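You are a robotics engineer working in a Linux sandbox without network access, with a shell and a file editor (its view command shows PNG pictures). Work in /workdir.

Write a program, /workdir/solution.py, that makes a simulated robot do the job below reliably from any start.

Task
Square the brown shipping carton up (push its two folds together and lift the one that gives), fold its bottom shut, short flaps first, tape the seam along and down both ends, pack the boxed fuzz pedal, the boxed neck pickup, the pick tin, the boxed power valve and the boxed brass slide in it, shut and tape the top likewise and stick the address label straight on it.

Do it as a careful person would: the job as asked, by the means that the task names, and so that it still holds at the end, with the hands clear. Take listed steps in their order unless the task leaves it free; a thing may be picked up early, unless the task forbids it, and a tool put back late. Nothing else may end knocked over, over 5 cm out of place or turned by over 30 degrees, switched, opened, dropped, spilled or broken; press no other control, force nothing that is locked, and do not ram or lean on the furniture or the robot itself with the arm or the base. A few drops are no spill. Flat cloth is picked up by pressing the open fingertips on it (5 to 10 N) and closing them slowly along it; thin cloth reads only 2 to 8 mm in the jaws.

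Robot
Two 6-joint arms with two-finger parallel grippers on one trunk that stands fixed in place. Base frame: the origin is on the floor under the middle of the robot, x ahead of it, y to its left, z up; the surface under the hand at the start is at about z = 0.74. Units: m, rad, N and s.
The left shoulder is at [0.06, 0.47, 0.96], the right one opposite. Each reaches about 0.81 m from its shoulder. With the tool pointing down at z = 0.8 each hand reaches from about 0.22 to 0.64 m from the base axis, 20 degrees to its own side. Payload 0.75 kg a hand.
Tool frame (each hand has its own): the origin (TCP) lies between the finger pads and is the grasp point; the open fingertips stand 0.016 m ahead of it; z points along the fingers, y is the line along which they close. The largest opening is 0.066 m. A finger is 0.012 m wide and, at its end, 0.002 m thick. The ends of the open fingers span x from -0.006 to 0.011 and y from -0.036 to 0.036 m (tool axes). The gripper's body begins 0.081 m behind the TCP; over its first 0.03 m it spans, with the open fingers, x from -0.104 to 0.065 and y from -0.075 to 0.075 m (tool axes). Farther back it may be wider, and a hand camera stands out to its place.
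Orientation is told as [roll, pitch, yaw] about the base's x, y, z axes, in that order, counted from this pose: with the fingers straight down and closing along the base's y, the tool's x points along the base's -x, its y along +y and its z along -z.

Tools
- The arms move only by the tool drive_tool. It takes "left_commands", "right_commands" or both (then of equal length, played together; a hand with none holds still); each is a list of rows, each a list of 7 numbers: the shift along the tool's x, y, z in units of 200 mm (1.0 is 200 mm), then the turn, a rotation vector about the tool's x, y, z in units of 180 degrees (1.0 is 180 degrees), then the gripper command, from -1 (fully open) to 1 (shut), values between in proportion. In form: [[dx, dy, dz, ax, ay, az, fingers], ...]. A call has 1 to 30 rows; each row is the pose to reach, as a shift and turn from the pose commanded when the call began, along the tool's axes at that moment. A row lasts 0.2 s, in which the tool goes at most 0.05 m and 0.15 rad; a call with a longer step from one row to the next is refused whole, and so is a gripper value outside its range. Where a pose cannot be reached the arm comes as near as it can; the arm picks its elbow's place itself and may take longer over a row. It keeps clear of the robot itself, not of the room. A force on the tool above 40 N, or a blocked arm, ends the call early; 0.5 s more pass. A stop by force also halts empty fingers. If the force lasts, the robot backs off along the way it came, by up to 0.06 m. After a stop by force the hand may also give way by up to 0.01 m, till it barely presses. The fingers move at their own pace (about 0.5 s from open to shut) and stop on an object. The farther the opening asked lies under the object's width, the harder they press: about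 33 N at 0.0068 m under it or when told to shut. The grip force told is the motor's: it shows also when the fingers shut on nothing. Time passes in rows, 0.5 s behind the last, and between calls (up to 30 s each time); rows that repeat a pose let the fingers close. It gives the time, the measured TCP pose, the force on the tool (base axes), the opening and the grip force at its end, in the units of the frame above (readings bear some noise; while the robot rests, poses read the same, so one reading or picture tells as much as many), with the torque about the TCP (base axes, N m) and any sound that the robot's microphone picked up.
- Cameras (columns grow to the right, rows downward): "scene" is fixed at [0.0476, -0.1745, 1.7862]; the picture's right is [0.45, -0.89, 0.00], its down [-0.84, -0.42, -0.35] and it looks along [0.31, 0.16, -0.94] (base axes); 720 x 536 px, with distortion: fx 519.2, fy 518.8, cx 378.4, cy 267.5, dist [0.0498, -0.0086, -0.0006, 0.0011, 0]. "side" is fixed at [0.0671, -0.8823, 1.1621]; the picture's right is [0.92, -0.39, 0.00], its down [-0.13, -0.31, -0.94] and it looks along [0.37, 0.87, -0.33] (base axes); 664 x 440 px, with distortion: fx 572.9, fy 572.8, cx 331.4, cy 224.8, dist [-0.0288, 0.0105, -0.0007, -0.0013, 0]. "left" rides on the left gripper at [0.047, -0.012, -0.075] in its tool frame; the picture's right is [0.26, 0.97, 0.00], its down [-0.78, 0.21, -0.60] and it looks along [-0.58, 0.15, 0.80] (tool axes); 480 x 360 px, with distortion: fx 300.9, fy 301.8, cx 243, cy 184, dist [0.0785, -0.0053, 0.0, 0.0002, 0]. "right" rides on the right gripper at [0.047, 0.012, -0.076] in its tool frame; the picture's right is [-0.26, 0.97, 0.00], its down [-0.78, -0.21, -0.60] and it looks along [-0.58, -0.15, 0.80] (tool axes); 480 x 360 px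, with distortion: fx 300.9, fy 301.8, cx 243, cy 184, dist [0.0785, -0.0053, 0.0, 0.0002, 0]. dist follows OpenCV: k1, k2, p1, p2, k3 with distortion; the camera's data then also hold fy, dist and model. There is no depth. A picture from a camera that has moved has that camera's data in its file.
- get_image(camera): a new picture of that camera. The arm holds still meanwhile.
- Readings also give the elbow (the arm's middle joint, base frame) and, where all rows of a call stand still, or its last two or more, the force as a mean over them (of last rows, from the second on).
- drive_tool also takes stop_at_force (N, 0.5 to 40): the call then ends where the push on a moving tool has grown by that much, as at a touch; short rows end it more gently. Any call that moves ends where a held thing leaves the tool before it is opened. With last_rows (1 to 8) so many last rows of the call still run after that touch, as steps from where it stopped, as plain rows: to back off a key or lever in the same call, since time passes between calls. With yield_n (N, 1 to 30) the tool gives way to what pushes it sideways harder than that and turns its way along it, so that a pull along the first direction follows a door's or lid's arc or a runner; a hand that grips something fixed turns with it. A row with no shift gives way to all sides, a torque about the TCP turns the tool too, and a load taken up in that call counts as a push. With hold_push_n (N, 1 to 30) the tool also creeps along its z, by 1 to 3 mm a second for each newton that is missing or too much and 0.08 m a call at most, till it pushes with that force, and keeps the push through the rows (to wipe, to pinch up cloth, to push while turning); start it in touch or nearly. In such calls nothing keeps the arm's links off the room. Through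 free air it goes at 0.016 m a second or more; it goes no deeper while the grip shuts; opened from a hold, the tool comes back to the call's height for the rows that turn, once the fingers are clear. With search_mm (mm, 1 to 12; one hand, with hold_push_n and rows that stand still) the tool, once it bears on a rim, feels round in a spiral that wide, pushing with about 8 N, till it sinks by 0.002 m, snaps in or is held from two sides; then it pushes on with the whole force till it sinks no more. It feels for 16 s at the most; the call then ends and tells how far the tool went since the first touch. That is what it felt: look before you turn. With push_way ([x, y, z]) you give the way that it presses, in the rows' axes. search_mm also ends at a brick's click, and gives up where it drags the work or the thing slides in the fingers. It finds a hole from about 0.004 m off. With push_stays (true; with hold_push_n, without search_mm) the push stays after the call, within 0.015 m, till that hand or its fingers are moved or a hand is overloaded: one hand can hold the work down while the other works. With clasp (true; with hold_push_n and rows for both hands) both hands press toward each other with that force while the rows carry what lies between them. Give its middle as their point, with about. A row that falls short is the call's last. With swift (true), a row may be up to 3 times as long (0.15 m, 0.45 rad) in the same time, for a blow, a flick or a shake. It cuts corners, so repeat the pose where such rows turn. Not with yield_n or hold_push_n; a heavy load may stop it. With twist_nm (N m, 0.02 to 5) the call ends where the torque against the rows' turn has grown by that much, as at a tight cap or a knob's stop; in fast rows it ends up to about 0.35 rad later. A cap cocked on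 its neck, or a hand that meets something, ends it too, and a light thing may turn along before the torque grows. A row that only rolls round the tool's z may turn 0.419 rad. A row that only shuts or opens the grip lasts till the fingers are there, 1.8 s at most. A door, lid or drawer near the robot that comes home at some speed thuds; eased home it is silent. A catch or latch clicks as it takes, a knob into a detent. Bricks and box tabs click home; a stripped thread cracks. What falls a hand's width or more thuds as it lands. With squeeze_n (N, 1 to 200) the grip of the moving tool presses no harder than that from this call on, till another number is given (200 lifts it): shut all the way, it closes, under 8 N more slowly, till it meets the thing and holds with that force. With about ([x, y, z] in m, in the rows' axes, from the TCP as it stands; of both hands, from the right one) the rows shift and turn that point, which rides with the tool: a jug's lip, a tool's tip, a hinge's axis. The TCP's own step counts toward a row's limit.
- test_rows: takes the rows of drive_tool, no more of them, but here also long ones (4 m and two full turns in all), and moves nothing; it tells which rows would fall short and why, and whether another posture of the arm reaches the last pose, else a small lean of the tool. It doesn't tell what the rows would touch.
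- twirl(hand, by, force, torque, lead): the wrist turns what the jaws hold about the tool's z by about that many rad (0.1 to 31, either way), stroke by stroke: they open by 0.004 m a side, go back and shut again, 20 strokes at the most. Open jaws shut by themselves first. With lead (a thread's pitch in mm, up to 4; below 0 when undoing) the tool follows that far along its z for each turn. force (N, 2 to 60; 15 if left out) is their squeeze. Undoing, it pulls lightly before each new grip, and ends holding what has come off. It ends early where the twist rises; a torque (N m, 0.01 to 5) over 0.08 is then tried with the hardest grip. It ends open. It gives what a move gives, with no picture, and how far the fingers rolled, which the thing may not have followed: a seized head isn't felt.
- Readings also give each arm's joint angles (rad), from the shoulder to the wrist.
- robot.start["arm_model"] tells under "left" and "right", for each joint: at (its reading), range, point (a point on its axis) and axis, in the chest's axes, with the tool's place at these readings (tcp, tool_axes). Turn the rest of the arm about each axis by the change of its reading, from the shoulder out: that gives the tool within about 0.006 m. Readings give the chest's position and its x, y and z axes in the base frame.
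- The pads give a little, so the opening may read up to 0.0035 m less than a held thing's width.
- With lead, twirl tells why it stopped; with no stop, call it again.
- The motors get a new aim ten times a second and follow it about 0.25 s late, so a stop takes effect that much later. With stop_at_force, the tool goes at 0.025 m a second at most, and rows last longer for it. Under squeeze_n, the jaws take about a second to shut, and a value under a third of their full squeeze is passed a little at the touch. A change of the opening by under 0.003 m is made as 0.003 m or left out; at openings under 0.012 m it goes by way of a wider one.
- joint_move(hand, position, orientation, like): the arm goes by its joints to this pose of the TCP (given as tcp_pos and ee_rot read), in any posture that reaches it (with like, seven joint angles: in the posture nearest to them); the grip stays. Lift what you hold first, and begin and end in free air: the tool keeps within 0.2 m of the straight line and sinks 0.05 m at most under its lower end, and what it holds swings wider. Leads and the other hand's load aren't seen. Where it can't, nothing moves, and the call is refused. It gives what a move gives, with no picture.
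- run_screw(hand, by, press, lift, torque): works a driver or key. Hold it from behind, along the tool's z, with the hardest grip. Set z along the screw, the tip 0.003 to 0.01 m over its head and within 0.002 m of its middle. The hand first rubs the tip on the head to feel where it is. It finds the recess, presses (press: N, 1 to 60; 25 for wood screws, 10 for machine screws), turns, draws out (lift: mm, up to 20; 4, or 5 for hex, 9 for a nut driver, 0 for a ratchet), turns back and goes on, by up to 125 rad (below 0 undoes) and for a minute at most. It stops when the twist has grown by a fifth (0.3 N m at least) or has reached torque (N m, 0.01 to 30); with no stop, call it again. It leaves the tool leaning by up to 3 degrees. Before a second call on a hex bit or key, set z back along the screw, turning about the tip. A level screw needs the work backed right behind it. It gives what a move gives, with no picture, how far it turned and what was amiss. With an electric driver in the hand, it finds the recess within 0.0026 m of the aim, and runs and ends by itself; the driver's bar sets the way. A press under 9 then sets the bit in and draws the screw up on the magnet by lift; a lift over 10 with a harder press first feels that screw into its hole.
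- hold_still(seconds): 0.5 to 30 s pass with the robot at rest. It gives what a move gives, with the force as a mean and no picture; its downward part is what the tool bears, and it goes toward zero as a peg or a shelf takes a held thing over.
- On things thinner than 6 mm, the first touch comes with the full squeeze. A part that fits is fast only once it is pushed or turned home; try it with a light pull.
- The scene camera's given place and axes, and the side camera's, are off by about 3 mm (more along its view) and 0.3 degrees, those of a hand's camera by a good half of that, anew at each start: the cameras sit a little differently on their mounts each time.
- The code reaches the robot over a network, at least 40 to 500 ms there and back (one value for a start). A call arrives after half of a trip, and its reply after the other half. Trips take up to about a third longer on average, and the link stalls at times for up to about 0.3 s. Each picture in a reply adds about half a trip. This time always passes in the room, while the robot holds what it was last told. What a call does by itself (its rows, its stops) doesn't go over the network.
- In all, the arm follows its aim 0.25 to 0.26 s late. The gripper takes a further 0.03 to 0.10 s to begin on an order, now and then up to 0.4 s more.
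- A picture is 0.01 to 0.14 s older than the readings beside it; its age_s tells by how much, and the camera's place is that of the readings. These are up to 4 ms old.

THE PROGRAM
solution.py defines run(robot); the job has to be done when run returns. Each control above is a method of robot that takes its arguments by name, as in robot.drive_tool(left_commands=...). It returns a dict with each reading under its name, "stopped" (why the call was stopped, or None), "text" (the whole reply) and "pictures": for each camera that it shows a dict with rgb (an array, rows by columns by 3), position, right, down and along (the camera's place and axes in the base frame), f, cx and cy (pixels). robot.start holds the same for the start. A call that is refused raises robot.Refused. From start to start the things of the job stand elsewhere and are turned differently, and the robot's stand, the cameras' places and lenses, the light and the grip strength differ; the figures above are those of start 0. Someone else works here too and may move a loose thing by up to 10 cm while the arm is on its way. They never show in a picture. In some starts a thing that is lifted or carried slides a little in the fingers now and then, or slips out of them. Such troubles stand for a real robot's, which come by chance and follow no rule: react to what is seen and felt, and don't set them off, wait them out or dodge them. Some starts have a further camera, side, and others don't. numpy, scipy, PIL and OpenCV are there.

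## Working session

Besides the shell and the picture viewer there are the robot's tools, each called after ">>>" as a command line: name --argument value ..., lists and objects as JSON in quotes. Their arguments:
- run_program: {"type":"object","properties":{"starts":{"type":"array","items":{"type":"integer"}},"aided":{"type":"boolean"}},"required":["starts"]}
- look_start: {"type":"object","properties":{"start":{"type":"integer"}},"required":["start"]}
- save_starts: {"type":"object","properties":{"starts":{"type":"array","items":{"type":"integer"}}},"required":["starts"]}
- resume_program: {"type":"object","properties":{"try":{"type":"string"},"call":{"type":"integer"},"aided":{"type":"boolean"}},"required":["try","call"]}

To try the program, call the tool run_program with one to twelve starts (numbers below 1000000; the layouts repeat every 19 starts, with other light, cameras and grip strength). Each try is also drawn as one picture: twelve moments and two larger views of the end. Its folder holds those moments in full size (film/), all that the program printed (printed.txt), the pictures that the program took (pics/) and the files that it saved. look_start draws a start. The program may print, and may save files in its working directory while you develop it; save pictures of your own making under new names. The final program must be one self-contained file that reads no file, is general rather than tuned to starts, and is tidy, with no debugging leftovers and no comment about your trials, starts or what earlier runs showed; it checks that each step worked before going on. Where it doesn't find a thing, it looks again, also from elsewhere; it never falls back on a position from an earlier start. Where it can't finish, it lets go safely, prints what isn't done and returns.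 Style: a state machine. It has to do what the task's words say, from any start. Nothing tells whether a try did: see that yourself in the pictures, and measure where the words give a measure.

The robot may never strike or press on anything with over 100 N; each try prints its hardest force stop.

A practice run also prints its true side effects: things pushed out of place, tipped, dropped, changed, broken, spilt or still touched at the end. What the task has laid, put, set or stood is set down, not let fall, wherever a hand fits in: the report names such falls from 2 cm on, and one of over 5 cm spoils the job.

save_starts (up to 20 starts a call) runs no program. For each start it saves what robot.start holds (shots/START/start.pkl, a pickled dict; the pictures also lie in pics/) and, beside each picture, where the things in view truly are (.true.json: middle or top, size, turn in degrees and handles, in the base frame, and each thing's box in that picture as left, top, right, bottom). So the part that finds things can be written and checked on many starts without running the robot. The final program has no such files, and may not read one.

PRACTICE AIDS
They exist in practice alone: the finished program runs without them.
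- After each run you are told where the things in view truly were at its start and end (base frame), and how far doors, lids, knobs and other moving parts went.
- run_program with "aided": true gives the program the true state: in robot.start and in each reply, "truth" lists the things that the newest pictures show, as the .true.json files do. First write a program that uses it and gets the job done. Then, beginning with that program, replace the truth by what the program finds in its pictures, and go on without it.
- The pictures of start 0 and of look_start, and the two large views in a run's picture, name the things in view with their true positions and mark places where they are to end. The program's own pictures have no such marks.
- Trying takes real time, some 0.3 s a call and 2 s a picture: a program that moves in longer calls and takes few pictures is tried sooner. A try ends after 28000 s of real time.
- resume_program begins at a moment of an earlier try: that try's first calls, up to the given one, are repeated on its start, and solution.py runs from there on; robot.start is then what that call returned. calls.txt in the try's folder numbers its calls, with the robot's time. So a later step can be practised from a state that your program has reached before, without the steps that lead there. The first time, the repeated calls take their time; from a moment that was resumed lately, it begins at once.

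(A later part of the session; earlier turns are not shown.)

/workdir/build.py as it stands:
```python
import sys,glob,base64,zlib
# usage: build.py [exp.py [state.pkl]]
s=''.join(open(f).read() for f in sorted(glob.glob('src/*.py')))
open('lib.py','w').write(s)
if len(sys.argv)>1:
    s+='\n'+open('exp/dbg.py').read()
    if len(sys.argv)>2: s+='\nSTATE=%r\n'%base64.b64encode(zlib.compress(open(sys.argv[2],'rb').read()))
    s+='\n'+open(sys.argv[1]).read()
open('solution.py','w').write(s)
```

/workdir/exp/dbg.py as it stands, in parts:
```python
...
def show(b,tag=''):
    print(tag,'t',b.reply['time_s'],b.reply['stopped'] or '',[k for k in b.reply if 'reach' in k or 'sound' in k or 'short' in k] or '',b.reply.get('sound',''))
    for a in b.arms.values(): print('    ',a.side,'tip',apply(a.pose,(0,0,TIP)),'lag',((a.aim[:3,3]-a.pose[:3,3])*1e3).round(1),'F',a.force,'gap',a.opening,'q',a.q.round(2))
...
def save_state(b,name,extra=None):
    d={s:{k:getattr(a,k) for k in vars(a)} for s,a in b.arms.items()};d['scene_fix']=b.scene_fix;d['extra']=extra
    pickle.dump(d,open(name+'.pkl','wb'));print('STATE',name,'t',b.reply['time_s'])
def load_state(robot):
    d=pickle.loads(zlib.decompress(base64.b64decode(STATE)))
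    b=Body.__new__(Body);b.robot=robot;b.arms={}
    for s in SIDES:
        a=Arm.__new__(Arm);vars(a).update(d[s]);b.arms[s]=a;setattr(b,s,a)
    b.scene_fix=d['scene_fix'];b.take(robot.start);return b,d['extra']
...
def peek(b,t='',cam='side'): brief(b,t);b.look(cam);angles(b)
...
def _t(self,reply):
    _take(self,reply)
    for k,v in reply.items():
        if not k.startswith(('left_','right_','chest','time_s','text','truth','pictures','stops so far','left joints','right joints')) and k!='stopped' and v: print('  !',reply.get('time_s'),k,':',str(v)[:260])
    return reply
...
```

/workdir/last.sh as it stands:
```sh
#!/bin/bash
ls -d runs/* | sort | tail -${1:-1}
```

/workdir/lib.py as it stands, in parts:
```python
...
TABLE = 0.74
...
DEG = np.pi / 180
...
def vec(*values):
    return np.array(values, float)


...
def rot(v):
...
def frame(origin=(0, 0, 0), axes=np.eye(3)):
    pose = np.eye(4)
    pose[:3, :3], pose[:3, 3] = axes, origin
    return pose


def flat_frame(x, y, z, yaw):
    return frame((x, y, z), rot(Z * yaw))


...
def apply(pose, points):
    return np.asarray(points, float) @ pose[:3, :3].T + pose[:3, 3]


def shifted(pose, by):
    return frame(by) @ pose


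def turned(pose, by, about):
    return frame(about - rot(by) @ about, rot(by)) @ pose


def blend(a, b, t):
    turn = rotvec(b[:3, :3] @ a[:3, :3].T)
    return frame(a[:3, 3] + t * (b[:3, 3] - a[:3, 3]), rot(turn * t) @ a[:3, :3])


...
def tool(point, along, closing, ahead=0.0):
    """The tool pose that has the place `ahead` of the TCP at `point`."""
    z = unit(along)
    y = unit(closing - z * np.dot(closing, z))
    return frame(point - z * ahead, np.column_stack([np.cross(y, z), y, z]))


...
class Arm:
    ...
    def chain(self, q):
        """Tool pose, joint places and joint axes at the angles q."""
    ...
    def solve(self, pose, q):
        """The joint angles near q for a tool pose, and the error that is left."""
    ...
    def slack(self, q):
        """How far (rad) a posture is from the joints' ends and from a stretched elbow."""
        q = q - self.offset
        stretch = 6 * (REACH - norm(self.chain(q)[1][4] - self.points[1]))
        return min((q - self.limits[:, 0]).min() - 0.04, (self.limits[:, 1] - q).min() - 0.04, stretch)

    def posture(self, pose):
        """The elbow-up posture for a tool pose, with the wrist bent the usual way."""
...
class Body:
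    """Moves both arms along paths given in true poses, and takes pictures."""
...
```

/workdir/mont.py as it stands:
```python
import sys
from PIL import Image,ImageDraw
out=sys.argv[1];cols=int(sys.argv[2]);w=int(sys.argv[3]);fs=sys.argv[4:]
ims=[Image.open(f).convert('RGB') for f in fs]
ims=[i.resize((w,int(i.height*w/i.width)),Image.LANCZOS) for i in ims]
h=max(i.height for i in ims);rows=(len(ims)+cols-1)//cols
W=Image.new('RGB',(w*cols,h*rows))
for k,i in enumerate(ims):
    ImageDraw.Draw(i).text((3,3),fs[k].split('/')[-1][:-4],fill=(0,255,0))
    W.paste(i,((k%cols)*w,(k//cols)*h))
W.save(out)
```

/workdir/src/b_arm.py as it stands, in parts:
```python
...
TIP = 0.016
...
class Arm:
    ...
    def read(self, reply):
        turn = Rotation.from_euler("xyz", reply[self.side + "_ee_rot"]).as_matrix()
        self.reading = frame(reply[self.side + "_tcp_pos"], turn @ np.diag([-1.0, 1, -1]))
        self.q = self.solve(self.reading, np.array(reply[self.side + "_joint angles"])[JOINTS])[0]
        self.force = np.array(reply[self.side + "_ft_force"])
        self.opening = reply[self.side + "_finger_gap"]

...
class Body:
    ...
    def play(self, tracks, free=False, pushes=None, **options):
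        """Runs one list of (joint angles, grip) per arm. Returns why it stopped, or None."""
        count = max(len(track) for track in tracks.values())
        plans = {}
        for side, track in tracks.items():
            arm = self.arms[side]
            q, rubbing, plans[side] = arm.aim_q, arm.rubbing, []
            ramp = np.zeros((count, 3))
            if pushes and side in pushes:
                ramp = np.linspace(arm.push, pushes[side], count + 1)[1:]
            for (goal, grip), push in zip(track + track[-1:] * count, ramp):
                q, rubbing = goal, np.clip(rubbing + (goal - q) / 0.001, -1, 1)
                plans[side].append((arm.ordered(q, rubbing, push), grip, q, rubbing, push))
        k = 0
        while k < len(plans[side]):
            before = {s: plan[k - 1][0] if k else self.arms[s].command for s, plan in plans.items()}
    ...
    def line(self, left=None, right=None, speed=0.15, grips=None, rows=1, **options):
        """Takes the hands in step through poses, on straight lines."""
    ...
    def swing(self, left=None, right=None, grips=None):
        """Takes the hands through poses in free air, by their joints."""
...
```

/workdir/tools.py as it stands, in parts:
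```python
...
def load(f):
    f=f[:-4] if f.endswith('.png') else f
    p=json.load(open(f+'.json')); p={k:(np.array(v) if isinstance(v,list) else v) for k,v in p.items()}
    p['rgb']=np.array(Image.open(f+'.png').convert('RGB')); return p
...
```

View /workdir/v/card.png

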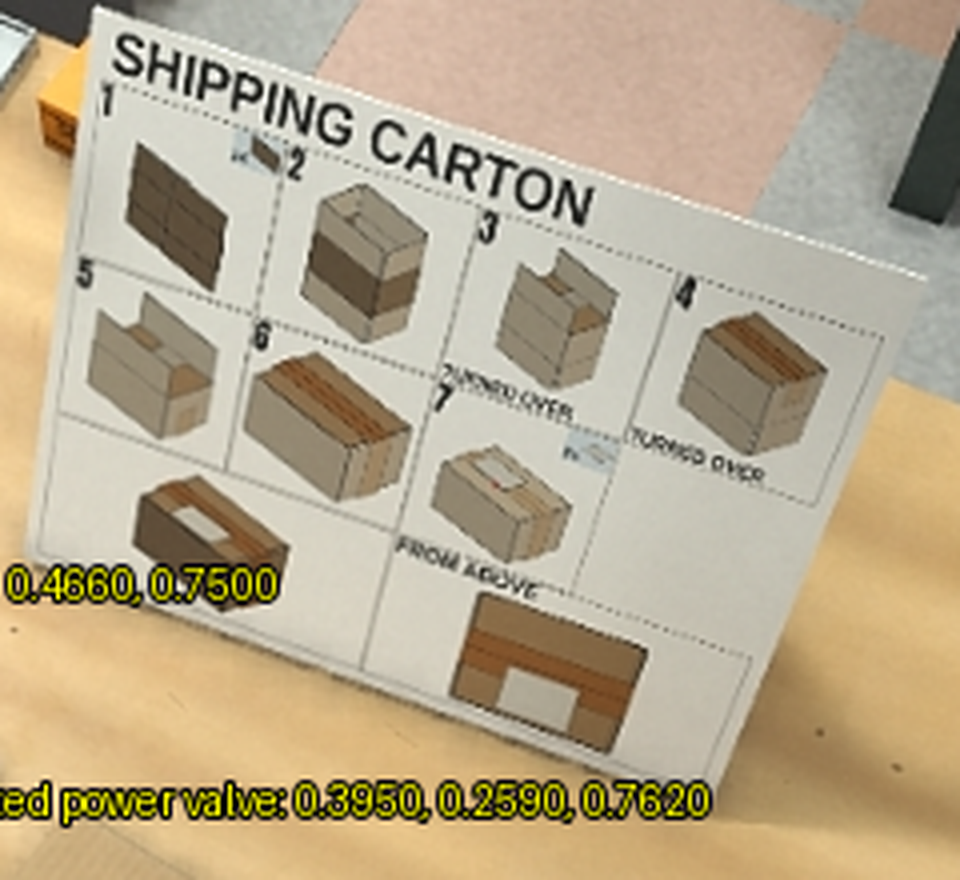

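View /workdir/runs/019_start11/pics/033_side.png

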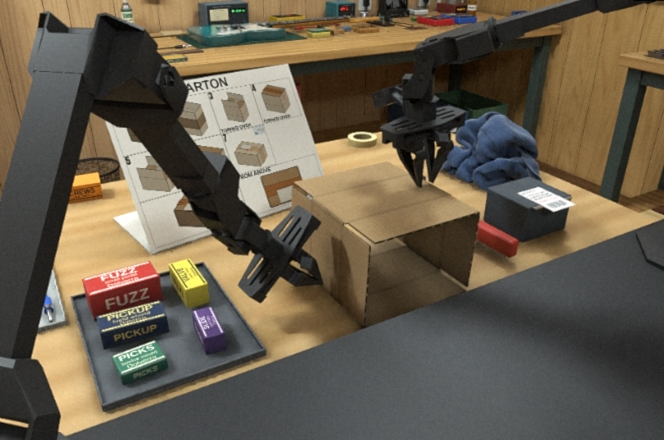

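```bash
cd /workdir; cat > exp/s2.py <<'EOF'
def clasp_pose(s,beta,out=0.,alpha=45*DEG):
    P=tool(vec(0,s*(.1035+out),0),vec(0,-s*np.cos(alpha),-np.sin(alpha)),-s*X)
    if P[2,0]>0: P=P@frame(axes=rot(Z*np.pi))
    P=P@frame((.006,0,-TIP))
    return frame(axes=rot(Y*beta))@P
def run(robot):
    b,e=load_state(robot)
    W=flat_frame(.397,-.088,TABLE,1*DEG);x,y=W[:3,0],W[:3,1]
    def top(z): return W@tool(vec(0,.08,z),-Z*np.cos(.3)-Y*np.sin(.3),X*-1,TIP)
    def CL(s,out=0,up=0): return W@frame((0,0,.085+up))@clasp_pose(s,-45*DEG,out)
    print(clasp_pose(1,0),clasp_pose(-1,0))
    b.line(left=[shifted(b.left.aim,y*.03+Z*.08)],free=True)
    lt=W@frame((0,-.03,.146))@clasp_pose(1,0,0,60*DEG)
    b.swing(left=[shifted(lt,y*.07+Z*.02),shifted(lt,Z*.02)],grips=dict(left=-1))
    b.line(left=lt,speed=.05,pushes=dict(left=-Z*6));peek(b,'left press')
    b.line(right=[shifted(b.right.pose,Z*.03),shifted(b.right.pose,Z*.03-y*.06)],free=True)
    b.swing(right=CL(-1,.04,.02),grips=dict(right=-1))
    b.line(right=CL(-1,.001),speed=.05,free=True);peek(b,'right at wall')
    b.line(left=[shifted(lt,Z*.02),shifted(lt,Z*.02+y*.08),CL(1,.04)],free=True);peek(b,'left off')
    b.line(left=CL(1),speed=.05)
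    sq=dict(left=-y*7,right=y*7)
    b.line(CL(1),CL(-1),rows=4,pushes=sq);peek(b,'clasped')
    c0=apply(W,(0,0,.072));c1=vec(.38,-.04,0);L=[];R=[]
    for gam in np.linspace(0,90,7)*DEG:
        p=c0+(c1-c0)*gam/(90*DEG);p[2]=TABLE+.121*np.sin(gam)+.072*np.cos(gam)+.015
        for s,l in((1,L),(-1,R)): l.append(shifted(turned(CL(s),y*gam,c0),p-c0))
    b.line(L[:4],R[:4],speed=.12,pushes=sq);peek(b,'half')
    b.line(L[4:],R[4:],speed=.12,pushes=sq);peek(b,'turned')
    b.line(shifted(L[-1],-Z*.016),shifted(R[-1],-Z*.016),speed=.04,pushes=sq);peek(b,'down')
    save_state(b,'s2')
    b.line(shifted(b.left.aim,y*.03),shifted(b.right.aim,-y*.03),speed=.04,free=True);peek(b,'released');peek(b,'','scene')
EOF
python3 - <<'EOF'
import re
s=open('/workdir/src/b_arm.py').read()
print(s[s.index('ramp = np.zeros'):s.index('k = 0')])
EOF
python3 build.py exp/s2.py s1.pkl
```

```text
ramp = np.zeros((count, 3))
            if pushes and side in pushes:
                ramp = np.linspace(arm.push, pushes[side], count + 1)[1:]
            for (goal, grip), push in zip(track + track[-1:] * count, ramp):
                q, rubbing = goal, np.clip(rubbing + (goal - q) / 0.001, -1, 1)
                plans[side].append((arm.ordered(q, rubbing, push), grip, q, rubbing, push))
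        
```

>>> resume_program --try "019_start11" --call 29 --aided true

```text
start 11: the program crashed; ended at 46 s after 9 calls; force stops 0; side effects: mo carton back is still touched; picture: runs/022_start11/film.png
truly, at the start (base frame, m): brown shipping carton middle [0.384, 0.023, 0.742], turned -85.0 degrees; boxed fuzz pedal middle [0.515, 0.307, 0.768], turned -88.0 degrees; brown shipping carton inside top [0.339, 0.019, 0.813], turned -85.0 degrees; boxed neck pickup middle [0.432, 0.312, 0.759], turned -93.0 degrees; pick tin middle [0.35, 0.322, 0.754], turned -85.0 degrees; boxed power valve middle [0.495, 0.209, 0.762], turned 1.0 degrees; boxed brass slide middle [0.365, 0.22, 0.759], turned -4.0 degrees; address label middle [0.362, -0.45, 0.815], turned -90.0 degrees; brown shipping carton back bottom flap middle [0.309, -0.124, 0.751], turned to 0.0 degrees (shut 90.0, open 0.0); order tray middle [0.43, 0.272, 0.746], turned -90.0 degrees; brown shipping carton right bottom flap middle [0.316, -0.153, 0.744], turned to -0.0 degrees (shut 90.0, open 0.0); brown shipping carton front bottom flap middle [0.298, 0.016, 0.742], turned to 0.0 degrees (shut 90.0, open 0.0); brown shipping carton back wall middle [0.395, -0.117, 0.751], turned to 178.0 degrees (shut 90.0, open 0.0); brown shipping carton left bottom flap middle [0.299, 0.046, 0.748], turned to 0.0 degrees (shut 90.0, open 0.0); brown shipping carton left wall middle [0.381, 0.053, 0.748], turned to 2.0 degrees (shut 90.0, open 0.0); brown shipping carton left top flap middle [0.463, 0.06, 0.748], turned to 0.0 degrees (shut 90.0, open 0.0)
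truly, at the end (base frame, m): brown shipping carton middle [0.369, 0.009, 0.758], turned -88.0 degrees; boxed fuzz pedal middle [0.515, 0.307, 0.768], turned -88.0 degrees; brown shipping carton inside top [0.324, -0.005, 0.829], turned -88.0 degrees; boxed neck pickup middle [0.432, 0.312, 0.759], turned -93.0 degrees; pick tin middle [0.35, 0.322, 0.754], turned -85.0 degrees; boxed power valve middle [0.495, 0.209, 0.762], turned 1.0 degrees; boxed brass slide middle [0.365, 0.22, 0.759], turned -4.0 degrees; address label middle [0.362, -0.45, 0.815], turned -90.0 degrees; brown shipping carton right wall middle [0.374, -0.157, 0.763], turned to 27.5 degrees (shut 90.0, open 0.0); brown shipping carton back wall middle [0.373, -0.125, 0.805], turned to 152.5 degrees (shut 90.0, open 0.0); brown shipping carton left wall middle [0.368, 0.041, 0.8], turned to 27.5 degrees (shut 90.0, open 0.0); brown shipping carton back top flap middle [0.459, -0.122, 0.805], turned to -0.1 degrees (shut 90.0, open 0.0); brown shipping carton left top flap middle [0.45, 0.044, 0.8], turned to 0.0 degrees (shut 90.0, open 0.0); red tape gun middle [0.457, -0.294, 0.769], turned 3.0 degrees; brown shipping carton right bottom flap middle [0.292, -0.16, 0.763], turned to -0.0 degrees (shut 90.0, open 0.0); brown shipping carton left bottom flap middle [0.285, 0.038, 0.8], turned to 0.0 degrees (shut 90.0, open 0.0)
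truly, parts that move: brown shipping carton back bottom flap turns from 90 (shut) to 0 (open) degrees: 0 at the start, 0 to 0 on the way, 0 at the end; brown shipping carton right bottom flap turns from 90 (shut) to 0 (open) degrees: -0 at the start, -0 to -0 on the way, -0 at the end; brown shipping carton front bottom flap turns from 90 (shut) to 0 (open) degrees: 0 at the start, 0 to 0 on the way, 0 at the end; brown shipping carton back wall turns from 90 (shut) to 0 (open) degrees: 178 at the start, 92.1 to 178 on the way, 152.5 at the end; brown shipping carton left bottom flap turns from 90 (shut) to 0 (open) degrees: 0 at the start, 0 to 0 on the way, 0 at the end; brown shipping carton left wall turns from 90 (shut) to 0 (open) degrees: 2 at the start, 2 to 87.9 on the way, 27.5 at the end; brown shipping carton left top flap turns from 90 (shut) to 0 (open) degrees: 0 at the start, 0 to 0 on the way, 0 at the end; brown shipping carton right wall turns from 90 (shut) to 0 (open) degrees: 87.7 at the start, 27.5 to 87.9 on the way, 27.5 at the end
  ! 28.9 arm_model : {'left': {'at': [0.7011, 0.10542, 0.00017, 1.49138, 0.00175, 1.56661, 0.69761], 'range': [[-3.05433, 3.05433], [-1.81514, 1.22173], [0.0, 0.0], [0.03491, 3.10669], [-3.05433, 3.05433], [-1.8326, 2.19911], [-3.05433, 3.05433]], 'point': [[0.06, 0.47, -0.0481], 
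[[-0.     1.     0.    -0.   ]
 [ 0.707  0.    -0.707  0.119]
 [-0.707 -0.    -0.707  0.007]
 [ 0.     0.     0.     1.   ]] [[ 0.    -1.     0.     0.   ]
 [-0.707 -0.     0.707 -0.119]
 [-0.707 -0.    -0.707  0.007]
 [ 0.     0.     0.     1.   ]]
left press t 35.0   | l tip [ 0.393 -0.014  0.889] F [-2.4  2.7 14.8] | r tip [ 0.401 -0.184  0.887] F [-4.4 -5.8 13.6]
     backW=94 leftW=86 rightW=86 | ([0.398, -0.088, 0.742], -89.0, 0)
right at wall t 46.0   | l tip [ 0.391 -0.008  0.868] F [-0.4 -0.5  1.9] | r tip [ 0.404 -0.198  0.822] F [-3.1 -2.1  2.9]
     backW=152 leftW=28 rightT=1 rightW=28 | ([0.369, 0.009, 0.758], -88.0, 10)
Traceback (most recent call last):
  File "solution.py", line 582, in run
    b.line(left=[shifted(lt,Z*.02),shifted(lt,Z*.02+y*.08),CL(1,.04)],free=True);peek(b,'left off')
    ~~~~~~^^^^^^^^^^^^^^^^^^^^^^^^^^^^^^^^^^^^^^^^^^^^^^^^^^^^^^^^^^^^^^^^^^^^^^
  File "solution.py", line 305, in line
    raise Trouble(f"the {side} hand cannot reach along its way")
<run_path>.Trouble: the left hand cannot reach along its way
```

```bash
cd /workdir; d=$(./last.sh); ls $d/pics $d/film; cat $d/calls.txt | tail -12; python3 mont.py v/m.png 3 440 $d/film/0[3579]*.png $d/pics/03*_side.png
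```

```text
runs/022_start11/film:
00_29s.png
01_29s.png
02_29s.png
03_29s.png
04_29s.png
05_34s.png
06_34s.png
07_43s.png
08_43s.png
09_43s.png
10_46s.png
11_46s.png

runs/022_start11/pics:
036_scene.json
036_scene.png
041_side.json
041_side.png
047_side.json
047_side.png
27 28.7 s drive_tool
28 28.8 s get_image
29 28.9 s get_image
30 30.1 s drive_tool
31 33.9 s drive_tool
32 35.0 s drive_tool
33 35.0 s get_image
34 36.5 s drive_tool
35 43.1 s drive_tool
36 44.4 s drive_tool
37 46.0 s drive_tool
38 46.1 s get_imageTraceback (most recent call last):
  File "/workdir/mont.py", line 4, in <module>
    ims=[Image.open(f).convert('RGB') for f in fs]
         ~~~~~~~~~~^^^
    fp = builtins.open(filename, "rb")
FileNotFoundError: [Errno 2] No such file or directory: 'runs/022_start11/pics/03*_side.png'
```

View /workdir/v/m.png

```text
The path /workdir/v/m.png does not exist. Please provide a valid path.
```

```bash
cd /workdir; d=$(./last.sh); python3 mont.py v/m.png 2 560 $d/film/0[57]*.png $d/pics/04*_side.png
```

```text
(no output)
```

View /workdir/v/m.png

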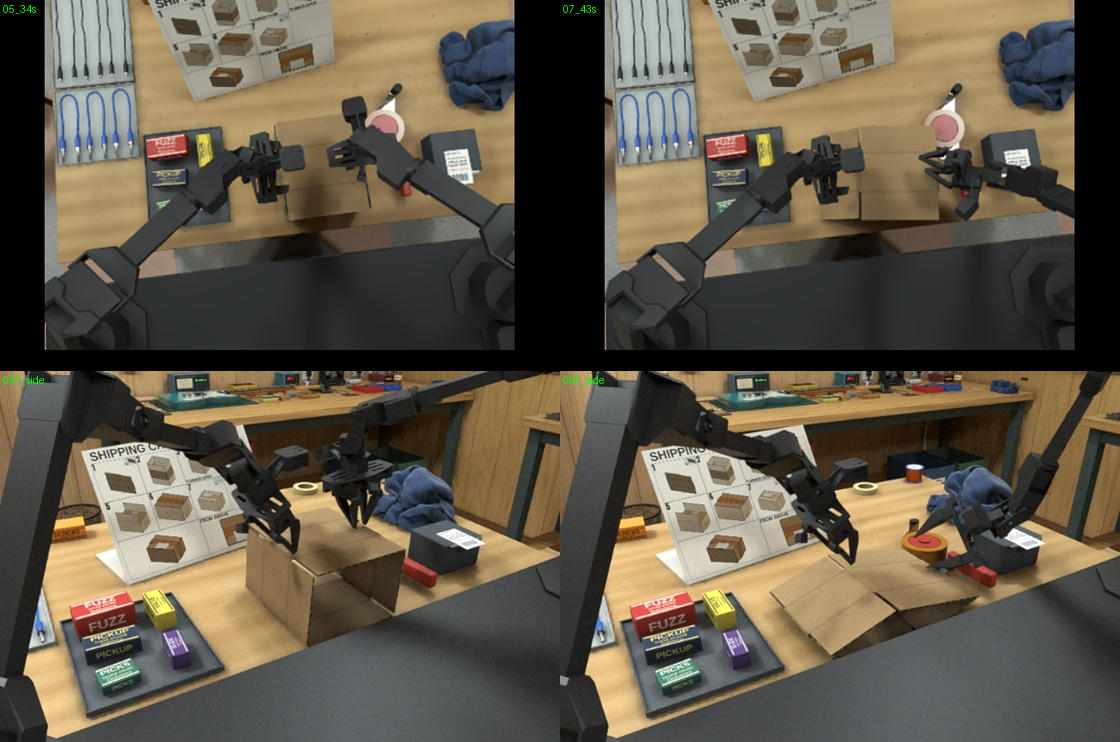

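```bash
cd /workdir; python3 - <<'EOF'
s=open('exp/s2.py').read()
a=s.index("    b.line(right=[shifted(b.right.pose,Z*.03)"); e=s.index("    b.line(left=CL(1),speed=.05)")
s=s[:a]+'''    b.line(right=[shifted(b.right.pose,Z*.03),shifted(b.right.pose,Z*.03-y*.06)],free=True);peek(b,'right off')
    b.line(right=[W@frame((0,0,.15))@clasp_pose(-1,0,.05),CL(-1,.03,.01)],grips=dict(right=-1),free=True);show(b)
    b.line(right=CL(-1,.001),speed=.05,free=True);peek(b,'right at wall')
    b.line(left=[shifted(lt,Z*.02),W@frame((0,0,.16))@clasp_pose(1,0,.05),CL(1,.04)],free=True);peek(b,'left off');show(b)
'''+s[e:]
s=s.replace("    print(clasp_pose(1,0),clasp_pose(-1,0))\n","")
open('exp/s2.py','w').write(s)
s=open('exp/dbg.py').read().replace("'stops so far',","'stops so far','arm_model',")
open('exp/dbg.py','w').write(s)
EOF
python3 build.py exp/s2.py s1.pkl
```

```text
(no output)
```

>>> resume_program --try "019_start11" --call 29 --aided true

```text
start 11: the program crashed; ended at 37 s after 6 calls; force stops 0; side effects: mo carton back is still touched; picture: runs/023_start11/film.png
truly, at the start (base frame, m): brown shipping carton middle [0.384, 0.023, 0.742], turned -85.0 degrees; boxed fuzz pedal middle [0.515, 0.307, 0.768], turned -88.0 degrees; brown shipping carton inside top [0.339, 0.019, 0.813], turned -85.0 degrees; boxed neck pickup middle [0.432, 0.312, 0.759], turned -93.0 degrees; pick tin middle [0.35, 0.322, 0.754], turned -85.0 degrees; boxed power valve middle [0.495, 0.209, 0.762], turned 1.0 degrees; boxed brass slide middle [0.365, 0.22, 0.759], turned -4.0 degrees; address label middle [0.362, -0.45, 0.815], turned -90.0 degrees; brown shipping carton back bottom flap middle [0.309, -0.124, 0.751], turned to 0.0 degrees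 (shut 90.0, open 0.0); order tray middle [0.43, 0.272, 0.746], turned -90.0 degrees; brown shipping carton right bottom flap middle [0.316, -0.153, 0.744], turned to -0.0 degrees (shut 90.0, open 0.0); brown shipping carton front bottom flap middle [0.298, 0.016, 0.742], turned to 0.0 degrees (shut 90.0, open 0.0); brown shipping carton back wall middle [0.395, -0.117, 0.751], turned to 178.0 degrees (shut 90.0, open 0.0); brown shipping carton left bottom flap middle [0.299, 0.046, 0.748], turned to 0.0 degrees (shut 90.0, open 0.0); brown shipping carton left wall middle [0.381, 0.053, 0.748], turned to 2.0 degrees (shut 90.0, open 0.0); brown shipping carton left top flap middle [0.463, 0.06, 0.748], turned to 0.0 degrees (shut 90.0, open 0.0)
truly, at the end (base frame, m): brown shipping carton middle [0.398, -0.088, 0.742], turned -89.0 degrees; boxed fuzz pedal middle [0.515, 0.307, 0.768], turned -88.0 degrees; brown shipping carton inside top [0.353, -0.089, 0.813], turned -89.0 degrees; boxed neck pickup middle [0.432, 0.312, 0.759], turned -93.0 degrees; pick tin middle [0.35, 0.322, 0.754], turned -85.0 degrees; boxed power valve middle [0.495, 0.209, 0.762], turned 1.0 degrees; boxed brass slide middle [0.365, 0.22, 0.759], turned -4.0 degrees; address label middle [0.362, -0.45, 0.815], turned -90.0 degrees; brown shipping carton left wall middle [0.396, 0.009, 0.814], turned to 85.7 degrees (shut 90.0, open 0.0); brown shipping carton back wall middle [0.398, -0.098, 0.885], turned to 94.3 degrees (shut 90.0, open 0.0); brown shipping carton left bottom flap middle [0.314, 0.008, 0.814], turned to 0.0 degrees (shut 90.0, open 0.0); brown shipping carton back bottom flap middle [0.311, -0.099, 0.885], turned to 0.0 degrees (shut 90.0, open 0.0); brown shipping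 carton left top flap middle [0.479, 0.01, 0.814], turned to 0.0 degrees (shut 90.0, open 0.0); brown shipping carton right wall middle [0.399, -0.195, 0.813], turned to 85.7 degrees (shut 90.0, open 0.0); brown shipping carton back top flap middle [0.484, -0.097, 0.885], turned to 0.0 degrees (shut 90.0, open 0.0); brown shipping carton right top flap middle [0.482, -0.194, 0.813], turned to -0.0 degrees (shut 90.0, open 0.0)
truly, parts that move: brown shipping carton back bottom flap turns from 90 (shut) to 0 (open) degrees: 0 at the start, 0 to 0 on the way, 0 at the end; brown shipping carton right bottom flap turns from 90 (shut) to 0 (open) degrees: -0 at the start, -0 to -0 on the way, -0 at the end; brown shipping carton front bottom flap turns from 90 (shut) to 0 (open) degrees: 0 at the start, 0 to 0 on the way, 0 at the end; brown shipping carton back wall turns from 90 (shut) to 0 (open) degrees: 178 at the start, 92.1 to 178 on the way, 94.3 at the end; brown shipping carton left bottom flap turns from 90 (shut) to 0 (open) degrees: 0 at the start, 0 to 0 on the way, 0 at the end; brown shipping carton left wall turns from 90 (shut) to 0 (open) degrees: 2 at the start, 2 to 87.9 on the way, 85.7 at the end; brown shipping carton left top flap turns from 90 (shut) to 0 (open) degrees: 0 at the start, 0 to 0 on the way, 0 at the end; brown shipping carton right wall turns from 90 (shut) to 0 (open) degrees: 87.7 at the start, 85.7 to 87.9 on the way, 85.7 at the end
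left press t 35.0   | l tip [ 0.393 -0.014  0.889] F [-2.6  2.9 14.8] | r tip [ 0.401 -0.184  0.887] F [-4.4 -5.8 13.6]
     backW=94 leftW=86 rightW=86 | ([0.398, -0.088, 0.742], -89.0, 0)
right off t 36.5   | l tip [ 0.393 -0.015  0.889] F [-2.1  0.  13.4] | r tip [ 0.404 -0.246  0.918] F [ 4.2  3.6 -1.8]
     backW=94 leftW=86 rightW=86 | ([0.398, -0.088, 0.742], -89.0, 0)
Traceback (most recent call last):
  File "solution.py", line 579, in run
    b.line(right=[W@frame((0,0,.15))@clasp_pose(-1,0,.05),CL(-1,.03,.01)],grips=dict(right=-1),free=True);show(b)
    ~~~~~~^^^^^^^^^^^^^^^^^^^^^^^^^^^^^^^^^^^^^^^^^^^^^^^^^^^^^^^^^^^^^^^^^^^^^^^^^^^^^^^^^^^^^^^^^^^^^^^
  File "solution.py", line 305, in line
    raise Trouble(f"the {side} hand cannot reach along its way")
<run_path>.Trouble: the right hand cannot reach along its way
```

```bash
cd /workdir; cat > off.py <<'EOF'
# offline kinematics helpers
import pickle
from lib import *
np.set_printoptions(precision=2,suppress=True,linewidth=200)
st=pickle.load(open('shots/11/start.pkl','rb'))
class R: start=st
b=Body(R)
def walk(side,poses,q=None,n=12,verbose=True):
    a=b.arms[side]; q=a.posture(poses[0]) if q is None else q; worst=9;out=[]
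    for A,B in zip(poses,poses[1:]):
        jump=0;mq4=9
        for t in np.linspace(0,1,n+1)[1:]:
            q2,e=a.solve(blend(A,B,t),q);jump=max(jump,np.abs(q2-q).max());q=q2;worst=min(worst,a.slack(q) if e<1e-3 else -9);mq4=min(mq4,abs(q[4]))
        if verbose: print('  ',side,(q/DEG).round(0),'slack %.2f jump %.0f minq4 %.0f'%(a.slack(q),jump/DEG,mq4/DEG),'wrist',a.chain(q)[1][4].round(3))
    return q,worst
EOF
cat > t4.py <<'EOF'
from off import *
exec(open('exp/s2.py').read().split('def run')[0])
print(b.left.limits/DEG)
for yc in(-.088,.1):
  W=flat_frame(.397,yc,TABLE,0)
  for side,s in(('left',1),('right',-1)):
    down=tool(apply(W,(0,s*.15,.2)),-Z,Y)
    walk(side,[down,W@frame((0,0,.15))@clasp_pose(s,0,.05),W@frame((0,0,.085))@clasp_pose(s,-45*DEG),W@frame((0,0,.15))@clasp_pose(s,0),W@frame((0,0,.13))@clasp_pose(s,45*DEG)])
EOF
python3 t4.py
```

```text
[[-175.  175.]
 [-104.   70.]
 [   2.  178.]
 [-175.  175.]
 [-105.  126.]
 [-175.  175.]]
   left [ 36.  23. 102.  59.  41. -96.] slack 0.77 jump 17 minq4 36 wrist [0.4  0.22 1.04]
   left [  52.   33.  114.  175.   27. -232.] slack -1.03 jump 19 minq4 16 wrist [0.29 0.17 0.93]
   left [ 41.  28.  93.  56.  40. -88.] slack 0.69 jump 21 minq4 15 wrist [0.4  0.17 1.04]
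   left [ 34.  49.  68.  62.  78. -60.] slack 0.27 jump 4 minq4 43 wrist [0.5  0.17 0.97]
   right [  12.   12.  120.   58.   54. -117.] slack 0.97 jump 16 minq4 41 wrist [ 0.4  -0.4   1.04]
   right [  28.   22.  140.  146.   44. -223.] slack -0.88 jump 11 minq4 34 wrist [ 0.29 -0.35  0.93]
   right [  20.   14.  117.   61.   50. -112.] slack 0.93 jump 12 minq4 32 wrist [ 0.4  -0.35  1.04]
   right [ 15.  37.  93.  55.  85. -78.] slack 0.54 jump 4 minq4 53 wrist [ 0.5  -0.35  0.97]
   left [  10.   12.  120.   58.   55. -118.] slack 0.96 jump 16 minq4 42 wrist [0.4  0.41 1.04]
   left [  25.   22.  141.  143.   45. -223.] slack -0.88 jump 11 minq4 36 wrist [0.29 0.36 0.93]
   left [  18.   14.  118.   60.   51. -113.] slack 0.94 jump 12 minq4 33 wrist [0.4  0.36 1.04]
   left [ 14.  36.  94.  54.  86. -79.] slack 0.55 jump 4 minq4 54 wrist [0.5  0.36 0.97]
   right [ 38.  24. 100.  59.  41. -94.] slack 0.75 jump 17 minq4 36 wrist [ 0.4  -0.21  1.04]
   right [  53.   34.  112.  177.   25. -233.] slack -1.05 jump 20 minq4 15 wrist [ 0.29 -0.16  0.93]
   right [ 43.  30.  91.  55.  39. -85.] slack 0.67 jump 23 minq4 13 wrist [ 0.4  -0.16  1.04]
   right [ 35.  51.  65.  62.  78. -58.] slack 0.23 jump 4 minq4 43 wrist [ 0.5  -0.16  0.97]
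```

```bash
cd /workdir; sed -i 's/clasp_pose(s,-45\*DEG,out)/clasp_pose(s,-20*DEG,out)/; s/frame((0,0,.085+up))/frame((0,0,.075+up))/; s/c1=vec(.38,-.04,0)/c1=vec(.38,-.05,0)/' exp/s2.py; sed -i 's/-45\*DEG/-20*DEG/; s/45\*DEG)\])/70*DEG)])/' t4.py; python3 t4.py | tail -16; python3 build.py exp/s2.py s1.pkl
```

```text
   left [ 36.  23. 102.  59.  41. -96.] slack 0.77 jump 17 minq4 36 wrist [0.4  0.22 1.04]
   left [  46.   32.  105.   97.   19. -142.] slack 0.53 jump 7 minq4 19 wrist [0.35 0.17 0.96]
   left [ 41.  28.  93.  56.  40. -88.] slack 0.69 jump 8 minq4 20 wrist [0.4  0.17 1.04]
   left [ 32.  61.  54.  72.  94. -42.] slack 0.09 jump 6 minq4 45 wrist [0.54 0.17 0.92]
   right [  12.   12.  120.   58.   54. -117.] slack 0.97 jump 16 minq4 41 wrist [ 0.4  -0.4   1.04]
   right [  23.   20.  129.   99.   34. -165.] slack 0.14 jump 6 minq4 34 wrist [ 0.35 -0.35  0.96]
   right [  20.   14.  117.   61.   50. -112.] slack 0.93 jump 6 minq4 35 wrist [ 0.4  -0.35  1.04]
   right [ 14.  48.  82.  60. 102. -62.] slack 0.34 jump 6 minq4 55 wrist [ 0.54 -0.35  0.92]
   left [  10.   12.  120.   58.   55. -118.] slack 0.96 jump 16 minq4 42 wrist [0.4  0.41 1.04]
   left [  21.   19.  130.   98.   35. -165.] slack 0.13 jump 5 minq4 35 wrist [0.35 0.36 0.96]
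   left [  18.   14.  118.   60.   51. -113.] slack 0.94 jump 6 minq4 36 wrist [0.4  0.36 1.04]
   left [ 13.  48.  83.  59. 102. -63.] slack 0.35 jump 6 minq4 56 wrist [0.54 0.36 0.92]
   right [ 38.  24. 100.  59.  41. -94.] slack 0.75 jump 17 minq4 36 wrist [ 0.4  -0.21  1.04]
   right [  47.   33.  103.   95.   18. -139.] slack 0.59 jump 7 minq4 18 wrist [ 0.35 -0.16  0.96]
   right [ 43.  30.  91.  55.  39. -85.] slack 0.67 jump 8 minq4 19 wrist [ 0.4  -0.16  1.04]
   right [ 33.  63.  51.  73.  93. -40.] slack 0.05 jump 6 minq4 45 wrist [ 0.54 -0.16  0.92]
```

>>> resume_program --try "019_start11" --call 29 --aided true

```text
start 11: the program ran to its end; ended at 54 s after 23 calls; force stops 0; side effects: mo carton right is still touched; picture: runs/024_start11/film.png
truly, at the start (base frame, m): brown shipping carton middle [0.384, 0.023, 0.742], turned -85.0 degrees; boxed fuzz pedal middle [0.515, 0.307, 0.768], turned -88.0 degrees; brown shipping carton inside top [0.339, 0.019, 0.813], turned -85.0 degrees; boxed neck pickup middle [0.432, 0.312, 0.759], turned -93.0 degrees; pick tin middle [0.35, 0.322, 0.754], turned -85.0 degrees; boxed power valve middle [0.495, 0.209, 0.762], turned 1.0 degrees; boxed brass slide middle [0.365, 0.22, 0.759], turned -4.0 degrees; address label middle [0.362, -0.45, 0.815], turned -90.0 degrees; brown shipping carton back bottom flap middle [0.309, -0.124, 0.751], turned to 0.0 degrees (shut 90.0, open 0.0); order tray middle [0.43, 0.272, 0.746], turned -90.0 degrees; brown shipping carton right bottom flap middle [0.316, -0.153, 0.744], turned to -0.0 degrees (shut 90.0, open 0.0); brown shipping carton front bottom flap middle [0.298, 0.016, 0.742], turned to 0.0 degrees (shut 90.0, open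 0.0); brown shipping carton back wall middle [0.395, -0.117, 0.751], turned to 178.0 degrees (shut 90.0, open 0.0); brown shipping carton left bottom flap middle [0.299, 0.046, 0.748], turned to 0.0 degrees (shut 90.0, open 0.0); brown shipping carton left wall middle [0.381, 0.053, 0.748], turned to 2.0 degrees (shut 90.0, open 0.0); brown shipping carton left top flap middle [0.463, 0.06, 0.748], turned to 0.0 degrees (shut 90.0, open 0.0)
truly, at the end (base frame, m): brown shipping carton middle [0.344, 0.003, 0.764], turned -62.0 degrees; boxed fuzz pedal middle [0.515, 0.307, 0.768], turned -88.0 degrees; brown shipping carton inside top [0.3, -0.004, 0.835], turned -62.0 degrees; boxed neck pickup middle [0.432, 0.312, 0.759], turned -93.0 degrees; pick tin middle [0.35, 0.322, 0.754], turned -85.0 degrees; boxed power valve middle [0.495, 0.209, 0.762], turned 1.0 degrees; boxed brass slide middle [0.365, 0.22, 0.759], turned -4.0 degrees; address label middle [0.362, -0.45, 0.815], turned -90.0 degrees; brown shipping carton left top flap middle [0.391, 0.093, 0.8], turned to -0.5 degrees (shut 90.0, open 0.0); brown shipping carton right bottom flap middle [0.338, -0.158, 0.845], turned to 1.5 degrees (shut 90.0, open 0.0); brown shipping carton right wall middle [0.411, -0.121, 0.842], turned to 42.1 degrees (shut 90.0, open 0.0); brown shipping carton left wall middle [0.318, 0.055, 0.803], turned to 42.1 degrees (shut 90.0, open 0.0); brown shipping carton front top flap middle [0.42, 0.043, 0.762], turned to 1.4 degrees (shut 90.0, open 0.0); brown shipping carton back bottom flap middle [0.308, -0.108, 0.883], turned to -0.0 degrees (shut 90.0, open 0.0); brown shipping carton back wall middle [0.385, -0.068, 0.881], turned to 137.9 degrees (shut 90.0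, open 0.0); brown shipping carton right top flap middle [0.484, -0.082, 0.839], turned to -0.0 degrees (shut 90.0, open 0.0)
truly, parts that move: brown shipping carton back bottom flap turns from 90 (shut) to 0 (open) degrees: 0 at the start, 0 to 0 on the way, -0 at the end; brown shipping carton right bottom flap turns from 90 (shut) to 0 (open) degrees: -0 at the start, -0 to 2.2 on the way, 1.5 at the end; brown shipping carton front bottom flap turns from 90 (shut) to 0 (open) degrees: 0 at the start, 0 to 0 on the way, 0 at the end; brown shipping carton back wall turns from 90 (shut) to 0 (open) degrees: 178 at the start, 92.1 to 178 on the way, 137.9 at the end; brown shipping carton left bottom flap turns from 90 (shut) to 0 (open) degrees: 0 at the start, 0 to 0 on the way, 0 at the end; brown shipping carton left wall turns from 90 (shut) to 0 (open) degrees: 2 at the start, 2 to 87.9 on the way, 42.1 at the end; brown shipping carton left top flap turns from 90 (shut) to 0 (open) degrees: 0 at the start, -2.2 to 0 on the way, -0.5 at the end; brown shipping carton right wall turns from 90 (shut) to 0 (open) degrees: 87.7 at the start, 24.1 to 87.9 on the way, 42.1 at the end
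ss t 34.9   | l tip [ 0.393 -0.014  0.889] F [-1.5  0.9 15.8] | r tip [ 0.401 -0.184  0.887] F [-4.8 -6.4 11.4]
     backW=94 leftW=86 rightW=86 | ([0.398, -0.088, 0.742], -89.0, 0)
right off t 36.4   | l tip [ 0.393 -0.017  0.889] F [ 0.  -2.8 12.8] | r tip [ 0.404 -0.246  0.918] F [ 4.1  3.3 -0.2]
     backW=95 leftW=85 rightW=85 | ([0.398, -0.088, 0.742], -89.0, 0)
 t 40.3   
     left tip [ 0.393 -0.017  0.889] lag [ 3.   7.3 -5.7] F [ 1.  -3.3 13.9] gap 0.0656 q [ 0.87  0.59  1.32  0.41  0.86 -1.01]
     right tip [ 0.399 -0.223  0.824] lag [ 1.4 -2.1 -3.1] F [0.1 0.1 1.8] gap 0.0659 q [ 0.31  0.32  2.28  1.63  0.66 -2.86]
right at wall t 41.6   | l tip [ 0.393 -0.017  0.889] F [ 1.6 -1.  14.6] | r tip [ 0.403 -0.202  0.81 ] F [-3.  -3.8  2.4]
     backW=95 leftW=85 rightW=85 | ([0.398, -0.088, 0.742], -89.0, 0)
left off t 43.7   | l tip [0.399 0.058 0.814] F [0.  0.2 1.5] | r tip [ 0.402 -0.197  0.811] F [-2.5 -1.4  1.6]
     backW=131 leftW=49 rightW=49 | ([0.385, -0.014, 0.742], -82.0, 0)
 t 43.7   
     left tip [0.399 0.058 0.814] lag [-2.8  1.8 -2.6] F [0.  0.2 1.5] gap 0.0656 q [ 0.76  0.51  1.96  1.81  0.38 -2.76]
     right tip [ 0.402 -0.197  0.811] lag [-1.3  0.6  0.4] F [-2.5 -1.4  1.6] gap 0.0659 q [ 0.39  0.38  2.24  1.74  0.6  -2.9 ]
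clasped t 46.9   | l tip [0.405 0.027 0.811] F [-3.  15.3  6.7] | r tip [ 0.411 -0.205  0.81 ] F [  1.  -13.8   1.9]
     backW=131 leftW=49 rightB=2 rightW=49 | ([0.392, -0.025, 0.742], -81.0, 0)
half t 49.2   | l tip [0.385 0.038 0.888] F [-6.   9.4  0.1] | r tip [ 0.39  -0.174  0.888] F [-4.4 -8.2 -0.5]
     backW=116 leftW=64 rightB=1 rightW=64 | ([0.321, -0.028, 0.833], -83.0, 42)
turned t 51.3   | l tip [0.369 0.046 0.878] F [-5.5  3.2  2.2] | r tip [ 0.373 -0.146  0.874] F [-6.3 -3.9  0.2]
     backW=148 frontT=4 leftT=-2 leftW=32 rightB=2 rightW=32 | ([0.336, -0.005, 0.806], -58.0, 27)
down t 52.6   | l tip [0.37  0.046 0.864] F [-5.5  3.3  4.4] | r tip [ 0.374 -0.145  0.858] F [-4.9 -3.8  1.2]
     backW=156 frontT=4 leftT=-2 leftW=24 rightB=2 rightW=24 | ([0.341, 0.005, 0.797], -58.0, 25)
STATE s2 t 52.6
released t 54.1   | l tip [0.377 0.087 0.857] F [ 4.9 -2.5 -3.2] | r tip [ 0.38  -0.185  0.855] F [ 5.2  1.8 -1.6]
     backW=138 frontT=1 leftW=42 rightB=2 rightW=42 | ([0.344, 0.003, 0.764], -62.0, 12)
 t 54.1   | l tip [0.377 0.087 0.857] F [ 4.9 -2.5 -3.2] | r tip [ 0.38  -0.185  0.855] F [ 5.2  1.8 -1.6]
     backW=138 frontT=1 leftW=42 rightB=2 rightW=42 | ([0.344, 0.003, 0.764], -62.0, 12)
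```

```bash
cd /workdir
cat > exp/f1.py <<'EOF'
def run(robot):
    b,e=load_state(robot)
    W=flat_frame(.397,-.088,TABLE,1*DEG);x,y=W[:3,0],W[:3,1]
    def F(phi,r=.05,out=.006):
        p=phi*DEG;psi=np.interp(phi,(0,90,150),(-60,-25,-10))*DEG;e=38*DEG
        pt=vec(-.047,.102,.03)+r*vec(-np.cos(p),-np.sin(p),0)+out*vec(-np.sin(p),np.cos(p),0)
        al=vec(np.cos(psi)*np.cos(e),np.sin(psi)*np.cos(e),-np.sin(e))
        side=vec(-np.sin(psi),np.cos(psi),0);up=np.cross(al,side)
        r_=np.interp(phi,(0,60),(0,45))*DEG
        return W@tool(pt,al,side*np.cos(r_)-up*np.sin(r_),TIP)
    b.line(left=[shifted(b.left.aim,y*.02+Z*.04),shifted(F(0,out=.03),Z*.03),F(0,out=.015)],free=True);peek(b,'pre')
    for ph in(30,60,80,95):
        s=b.line(left=[F(ph-15),F(ph)],speed=.08);peek(b,ph)
        if s: return
    b.line(left=[F(70),F(45),F(25)],speed=.1);peek(b,'back')
    b.line(left=[F(45),F(70),F(95,.04)],speed=.1)
    for ph in(110,125,140):
        s=b.line(left=[F(ph,.04)],speed=.05);peek(b,ph)
        if s or abs(b.left.force[0])>18: break
    b.line(left=[F(100,.04),F(70),F(45),F(25)],speed=.1);peek(b,'back')
EOF
python3 build.py exp/f1.py s1.pkl
```

```text
(no output)
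```

>>> resume_program --try "019_start11" --call 29 --aided true

```text
start 11: the program crashed; ended at 29 s after 0 calls; force stops 0; side effects: mo carton back is still touched; picture: runs/025_start11/film.png
truly, at the start (base frame, m): brown shipping carton middle [0.384, 0.023, 0.742], turned -85.0 degrees; boxed fuzz pedal middle [0.515, 0.307, 0.768], turned -88.0 degrees; brown shipping carton inside top [0.339, 0.019, 0.813], turned -85.0 degrees; boxed neck pickup middle [0.432, 0.312, 0.759], turned -93.0 degrees; pick tin middle [0.35, 0.322, 0.754], turned -85.0 degrees; boxed power valve middle [0.495, 0.209, 0.762], turned 1.0 degrees; boxed brass slide middle [0.365, 0.22, 0.759], turned -4.0 degrees; address label middle [0.362, -0.45, 0.815], turned -90.0 degrees; brown shipping carton back bottom flap middle [0.309, -0.124, 0.751], turned to 0.0 degrees (shut 90.0, open 0.0); order tray middle [0.43, 0.272, 0.746], turned -90.0 degrees; brown shipping carton right bottom flap middle [0.316, -0.153, 0.744], turned to -0.0 degrees (shut 90.0, open 0.0); brown shipping carton front bottom flap middle [0.298, 0.016, 0.742], turned to 0.0 degrees (shut 90.0, open 0.0); brown shipping carton back wall middle [0.395, -0.117, 0.751], turned to 178.0 degrees (shut 90.0, open 0.0); brown shipping carton left bottom flap middle [0.299, 0.046, 0.748], turned to 0.0 degrees (shut 90.0, open 0.0); brown shipping carton left wall middle [0.381, 0.053, 0.748], turned to 2.0 degrees (shut 90.0, open 0.0); brown shipping carton left top flap middle [0.463, 0.06, 0.748], turned to 0.0 degrees (shut 90.0, open 0.0)
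truly, at the end (base frame, m): brown shipping carton middle [0.397, -0.088, 0.742], turned -89.0 degrees; boxed fuzz pedal middle [0.515, 0.307, 0.768], turned -88.0 degrees; brown shipping carton inside top [0.353, -0.089, 0.813], turned -89.0 degrees; boxed neck pickup middle [0.432, 0.312, 0.759], turned -93.0 degrees; pick tin middle [0.35, 0.322, 0.754], turned -85.0 degrees; boxed power valve middle [0.495, 0.209, 0.762], turned 1.0 degrees; boxed brass slide middle [0.365, 0.22, 0.759], turned -4.0 degrees; address label middle [0.362, -0.45, 0.815], turned -90.0 degrees; brown shipping carton left wall middle [0.396, 0.011, 0.814], turned to 87.7 degrees (shut 90.0, open 0.0); brown shipping carton left bottom flap middle [0.314, 0.01, 0.814], turned to 0.0 degrees (shut 90.0, open 0.0); brown shipping carton back wall middle [0.397, -0.094, 0.885], turned to 92.3 degrees (shut 90.0, open 0.0); brown shipping carton right wall middle [0.399, -0.193, 0.814], turned to 87.7 degrees (shut 90.0, open 0.0); brown shipping carton left top flap middle [0.478, 0.012, 0.814], turned to 0.0 degrees (shut 90.0, open 0.0); brown shipping carton back top flap middle [0.484, -0.092, 0.885], turned to 0.0 degrees (shut 90.0, open 0.0); brown shipping carton right top flap middle [0.481, -0.192, 0.813], turned to -0.0 degrees (shut 90.0, open 0.0); brown shipping carton back bottom flap middle [0.311, -0.095, 0.885], turned to 0.0 degrees (shut 90.0, open 0.0)
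truly, parts that move: brown shipping carton back bottom flap turns from 90 (shut) to 0 (open) degrees: 0 at the start, 0 to 0 on the way, 0 at the end; brown shipping carton right bottom flap turns from 90 (shut) to 0 (open) degrees: -0 at the start, -0 to -0 on the way, -0 at the end; brown shipping carton front bottom flap turns from 90 (shut) to 0 (open) degrees: 0 at the start, 0 to 0 on the way, 0 at the end; brown shipping carton back wall turns from 90 (shut) to 0 (open) degrees: 178 at the start, 92.3 to 178 on the way, 92.3 at the end; brown shipping carton left bottom flap turns from 90 (shut) to 0 (open) degrees: 0 at the start, 0 to 0 on the way, 0 at the end; brown shipping carton left wall turns from 90 (shut) to 0 (open) degrees: 2 at the start, 2 to 87.7 on the way, 87.7 at the end; brown shipping carton left top flap turns from 90 (shut) to 0 (open) degrees: 0 at the start, 0 to 0 on the way, 0 at the end; brown shipping carton right wall turns from 90 (shut) to 0 (open) degrees: 87.7 at the start, 87.7 to 87.7 on the way, 87.7 at the end
Traceback (most recent call last):
  File "solution.py", line 574, in run
    b.line(left=[shifted(b.left.aim,y*.02+Z*.04),shifted(F(0,out=.03),Z*.03),F(0,out=.015)],free=True);peek(b,'pre')
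    ~~~~~~^^^^^^^^^^^^^^^^^^^^^^^^^^^^^^^^^^^^^^^^^^^^^^^^^^^^^^^^^^^^^^^^^^^^^^^^^^^^^^^^^^^^^^^^^^^^
  File "solution.py", line 305, in line
    raise Trouble(f"the {side} hand cannot reach along its way")
<run_path>.Trouble: the left hand cannot reach along its way
```

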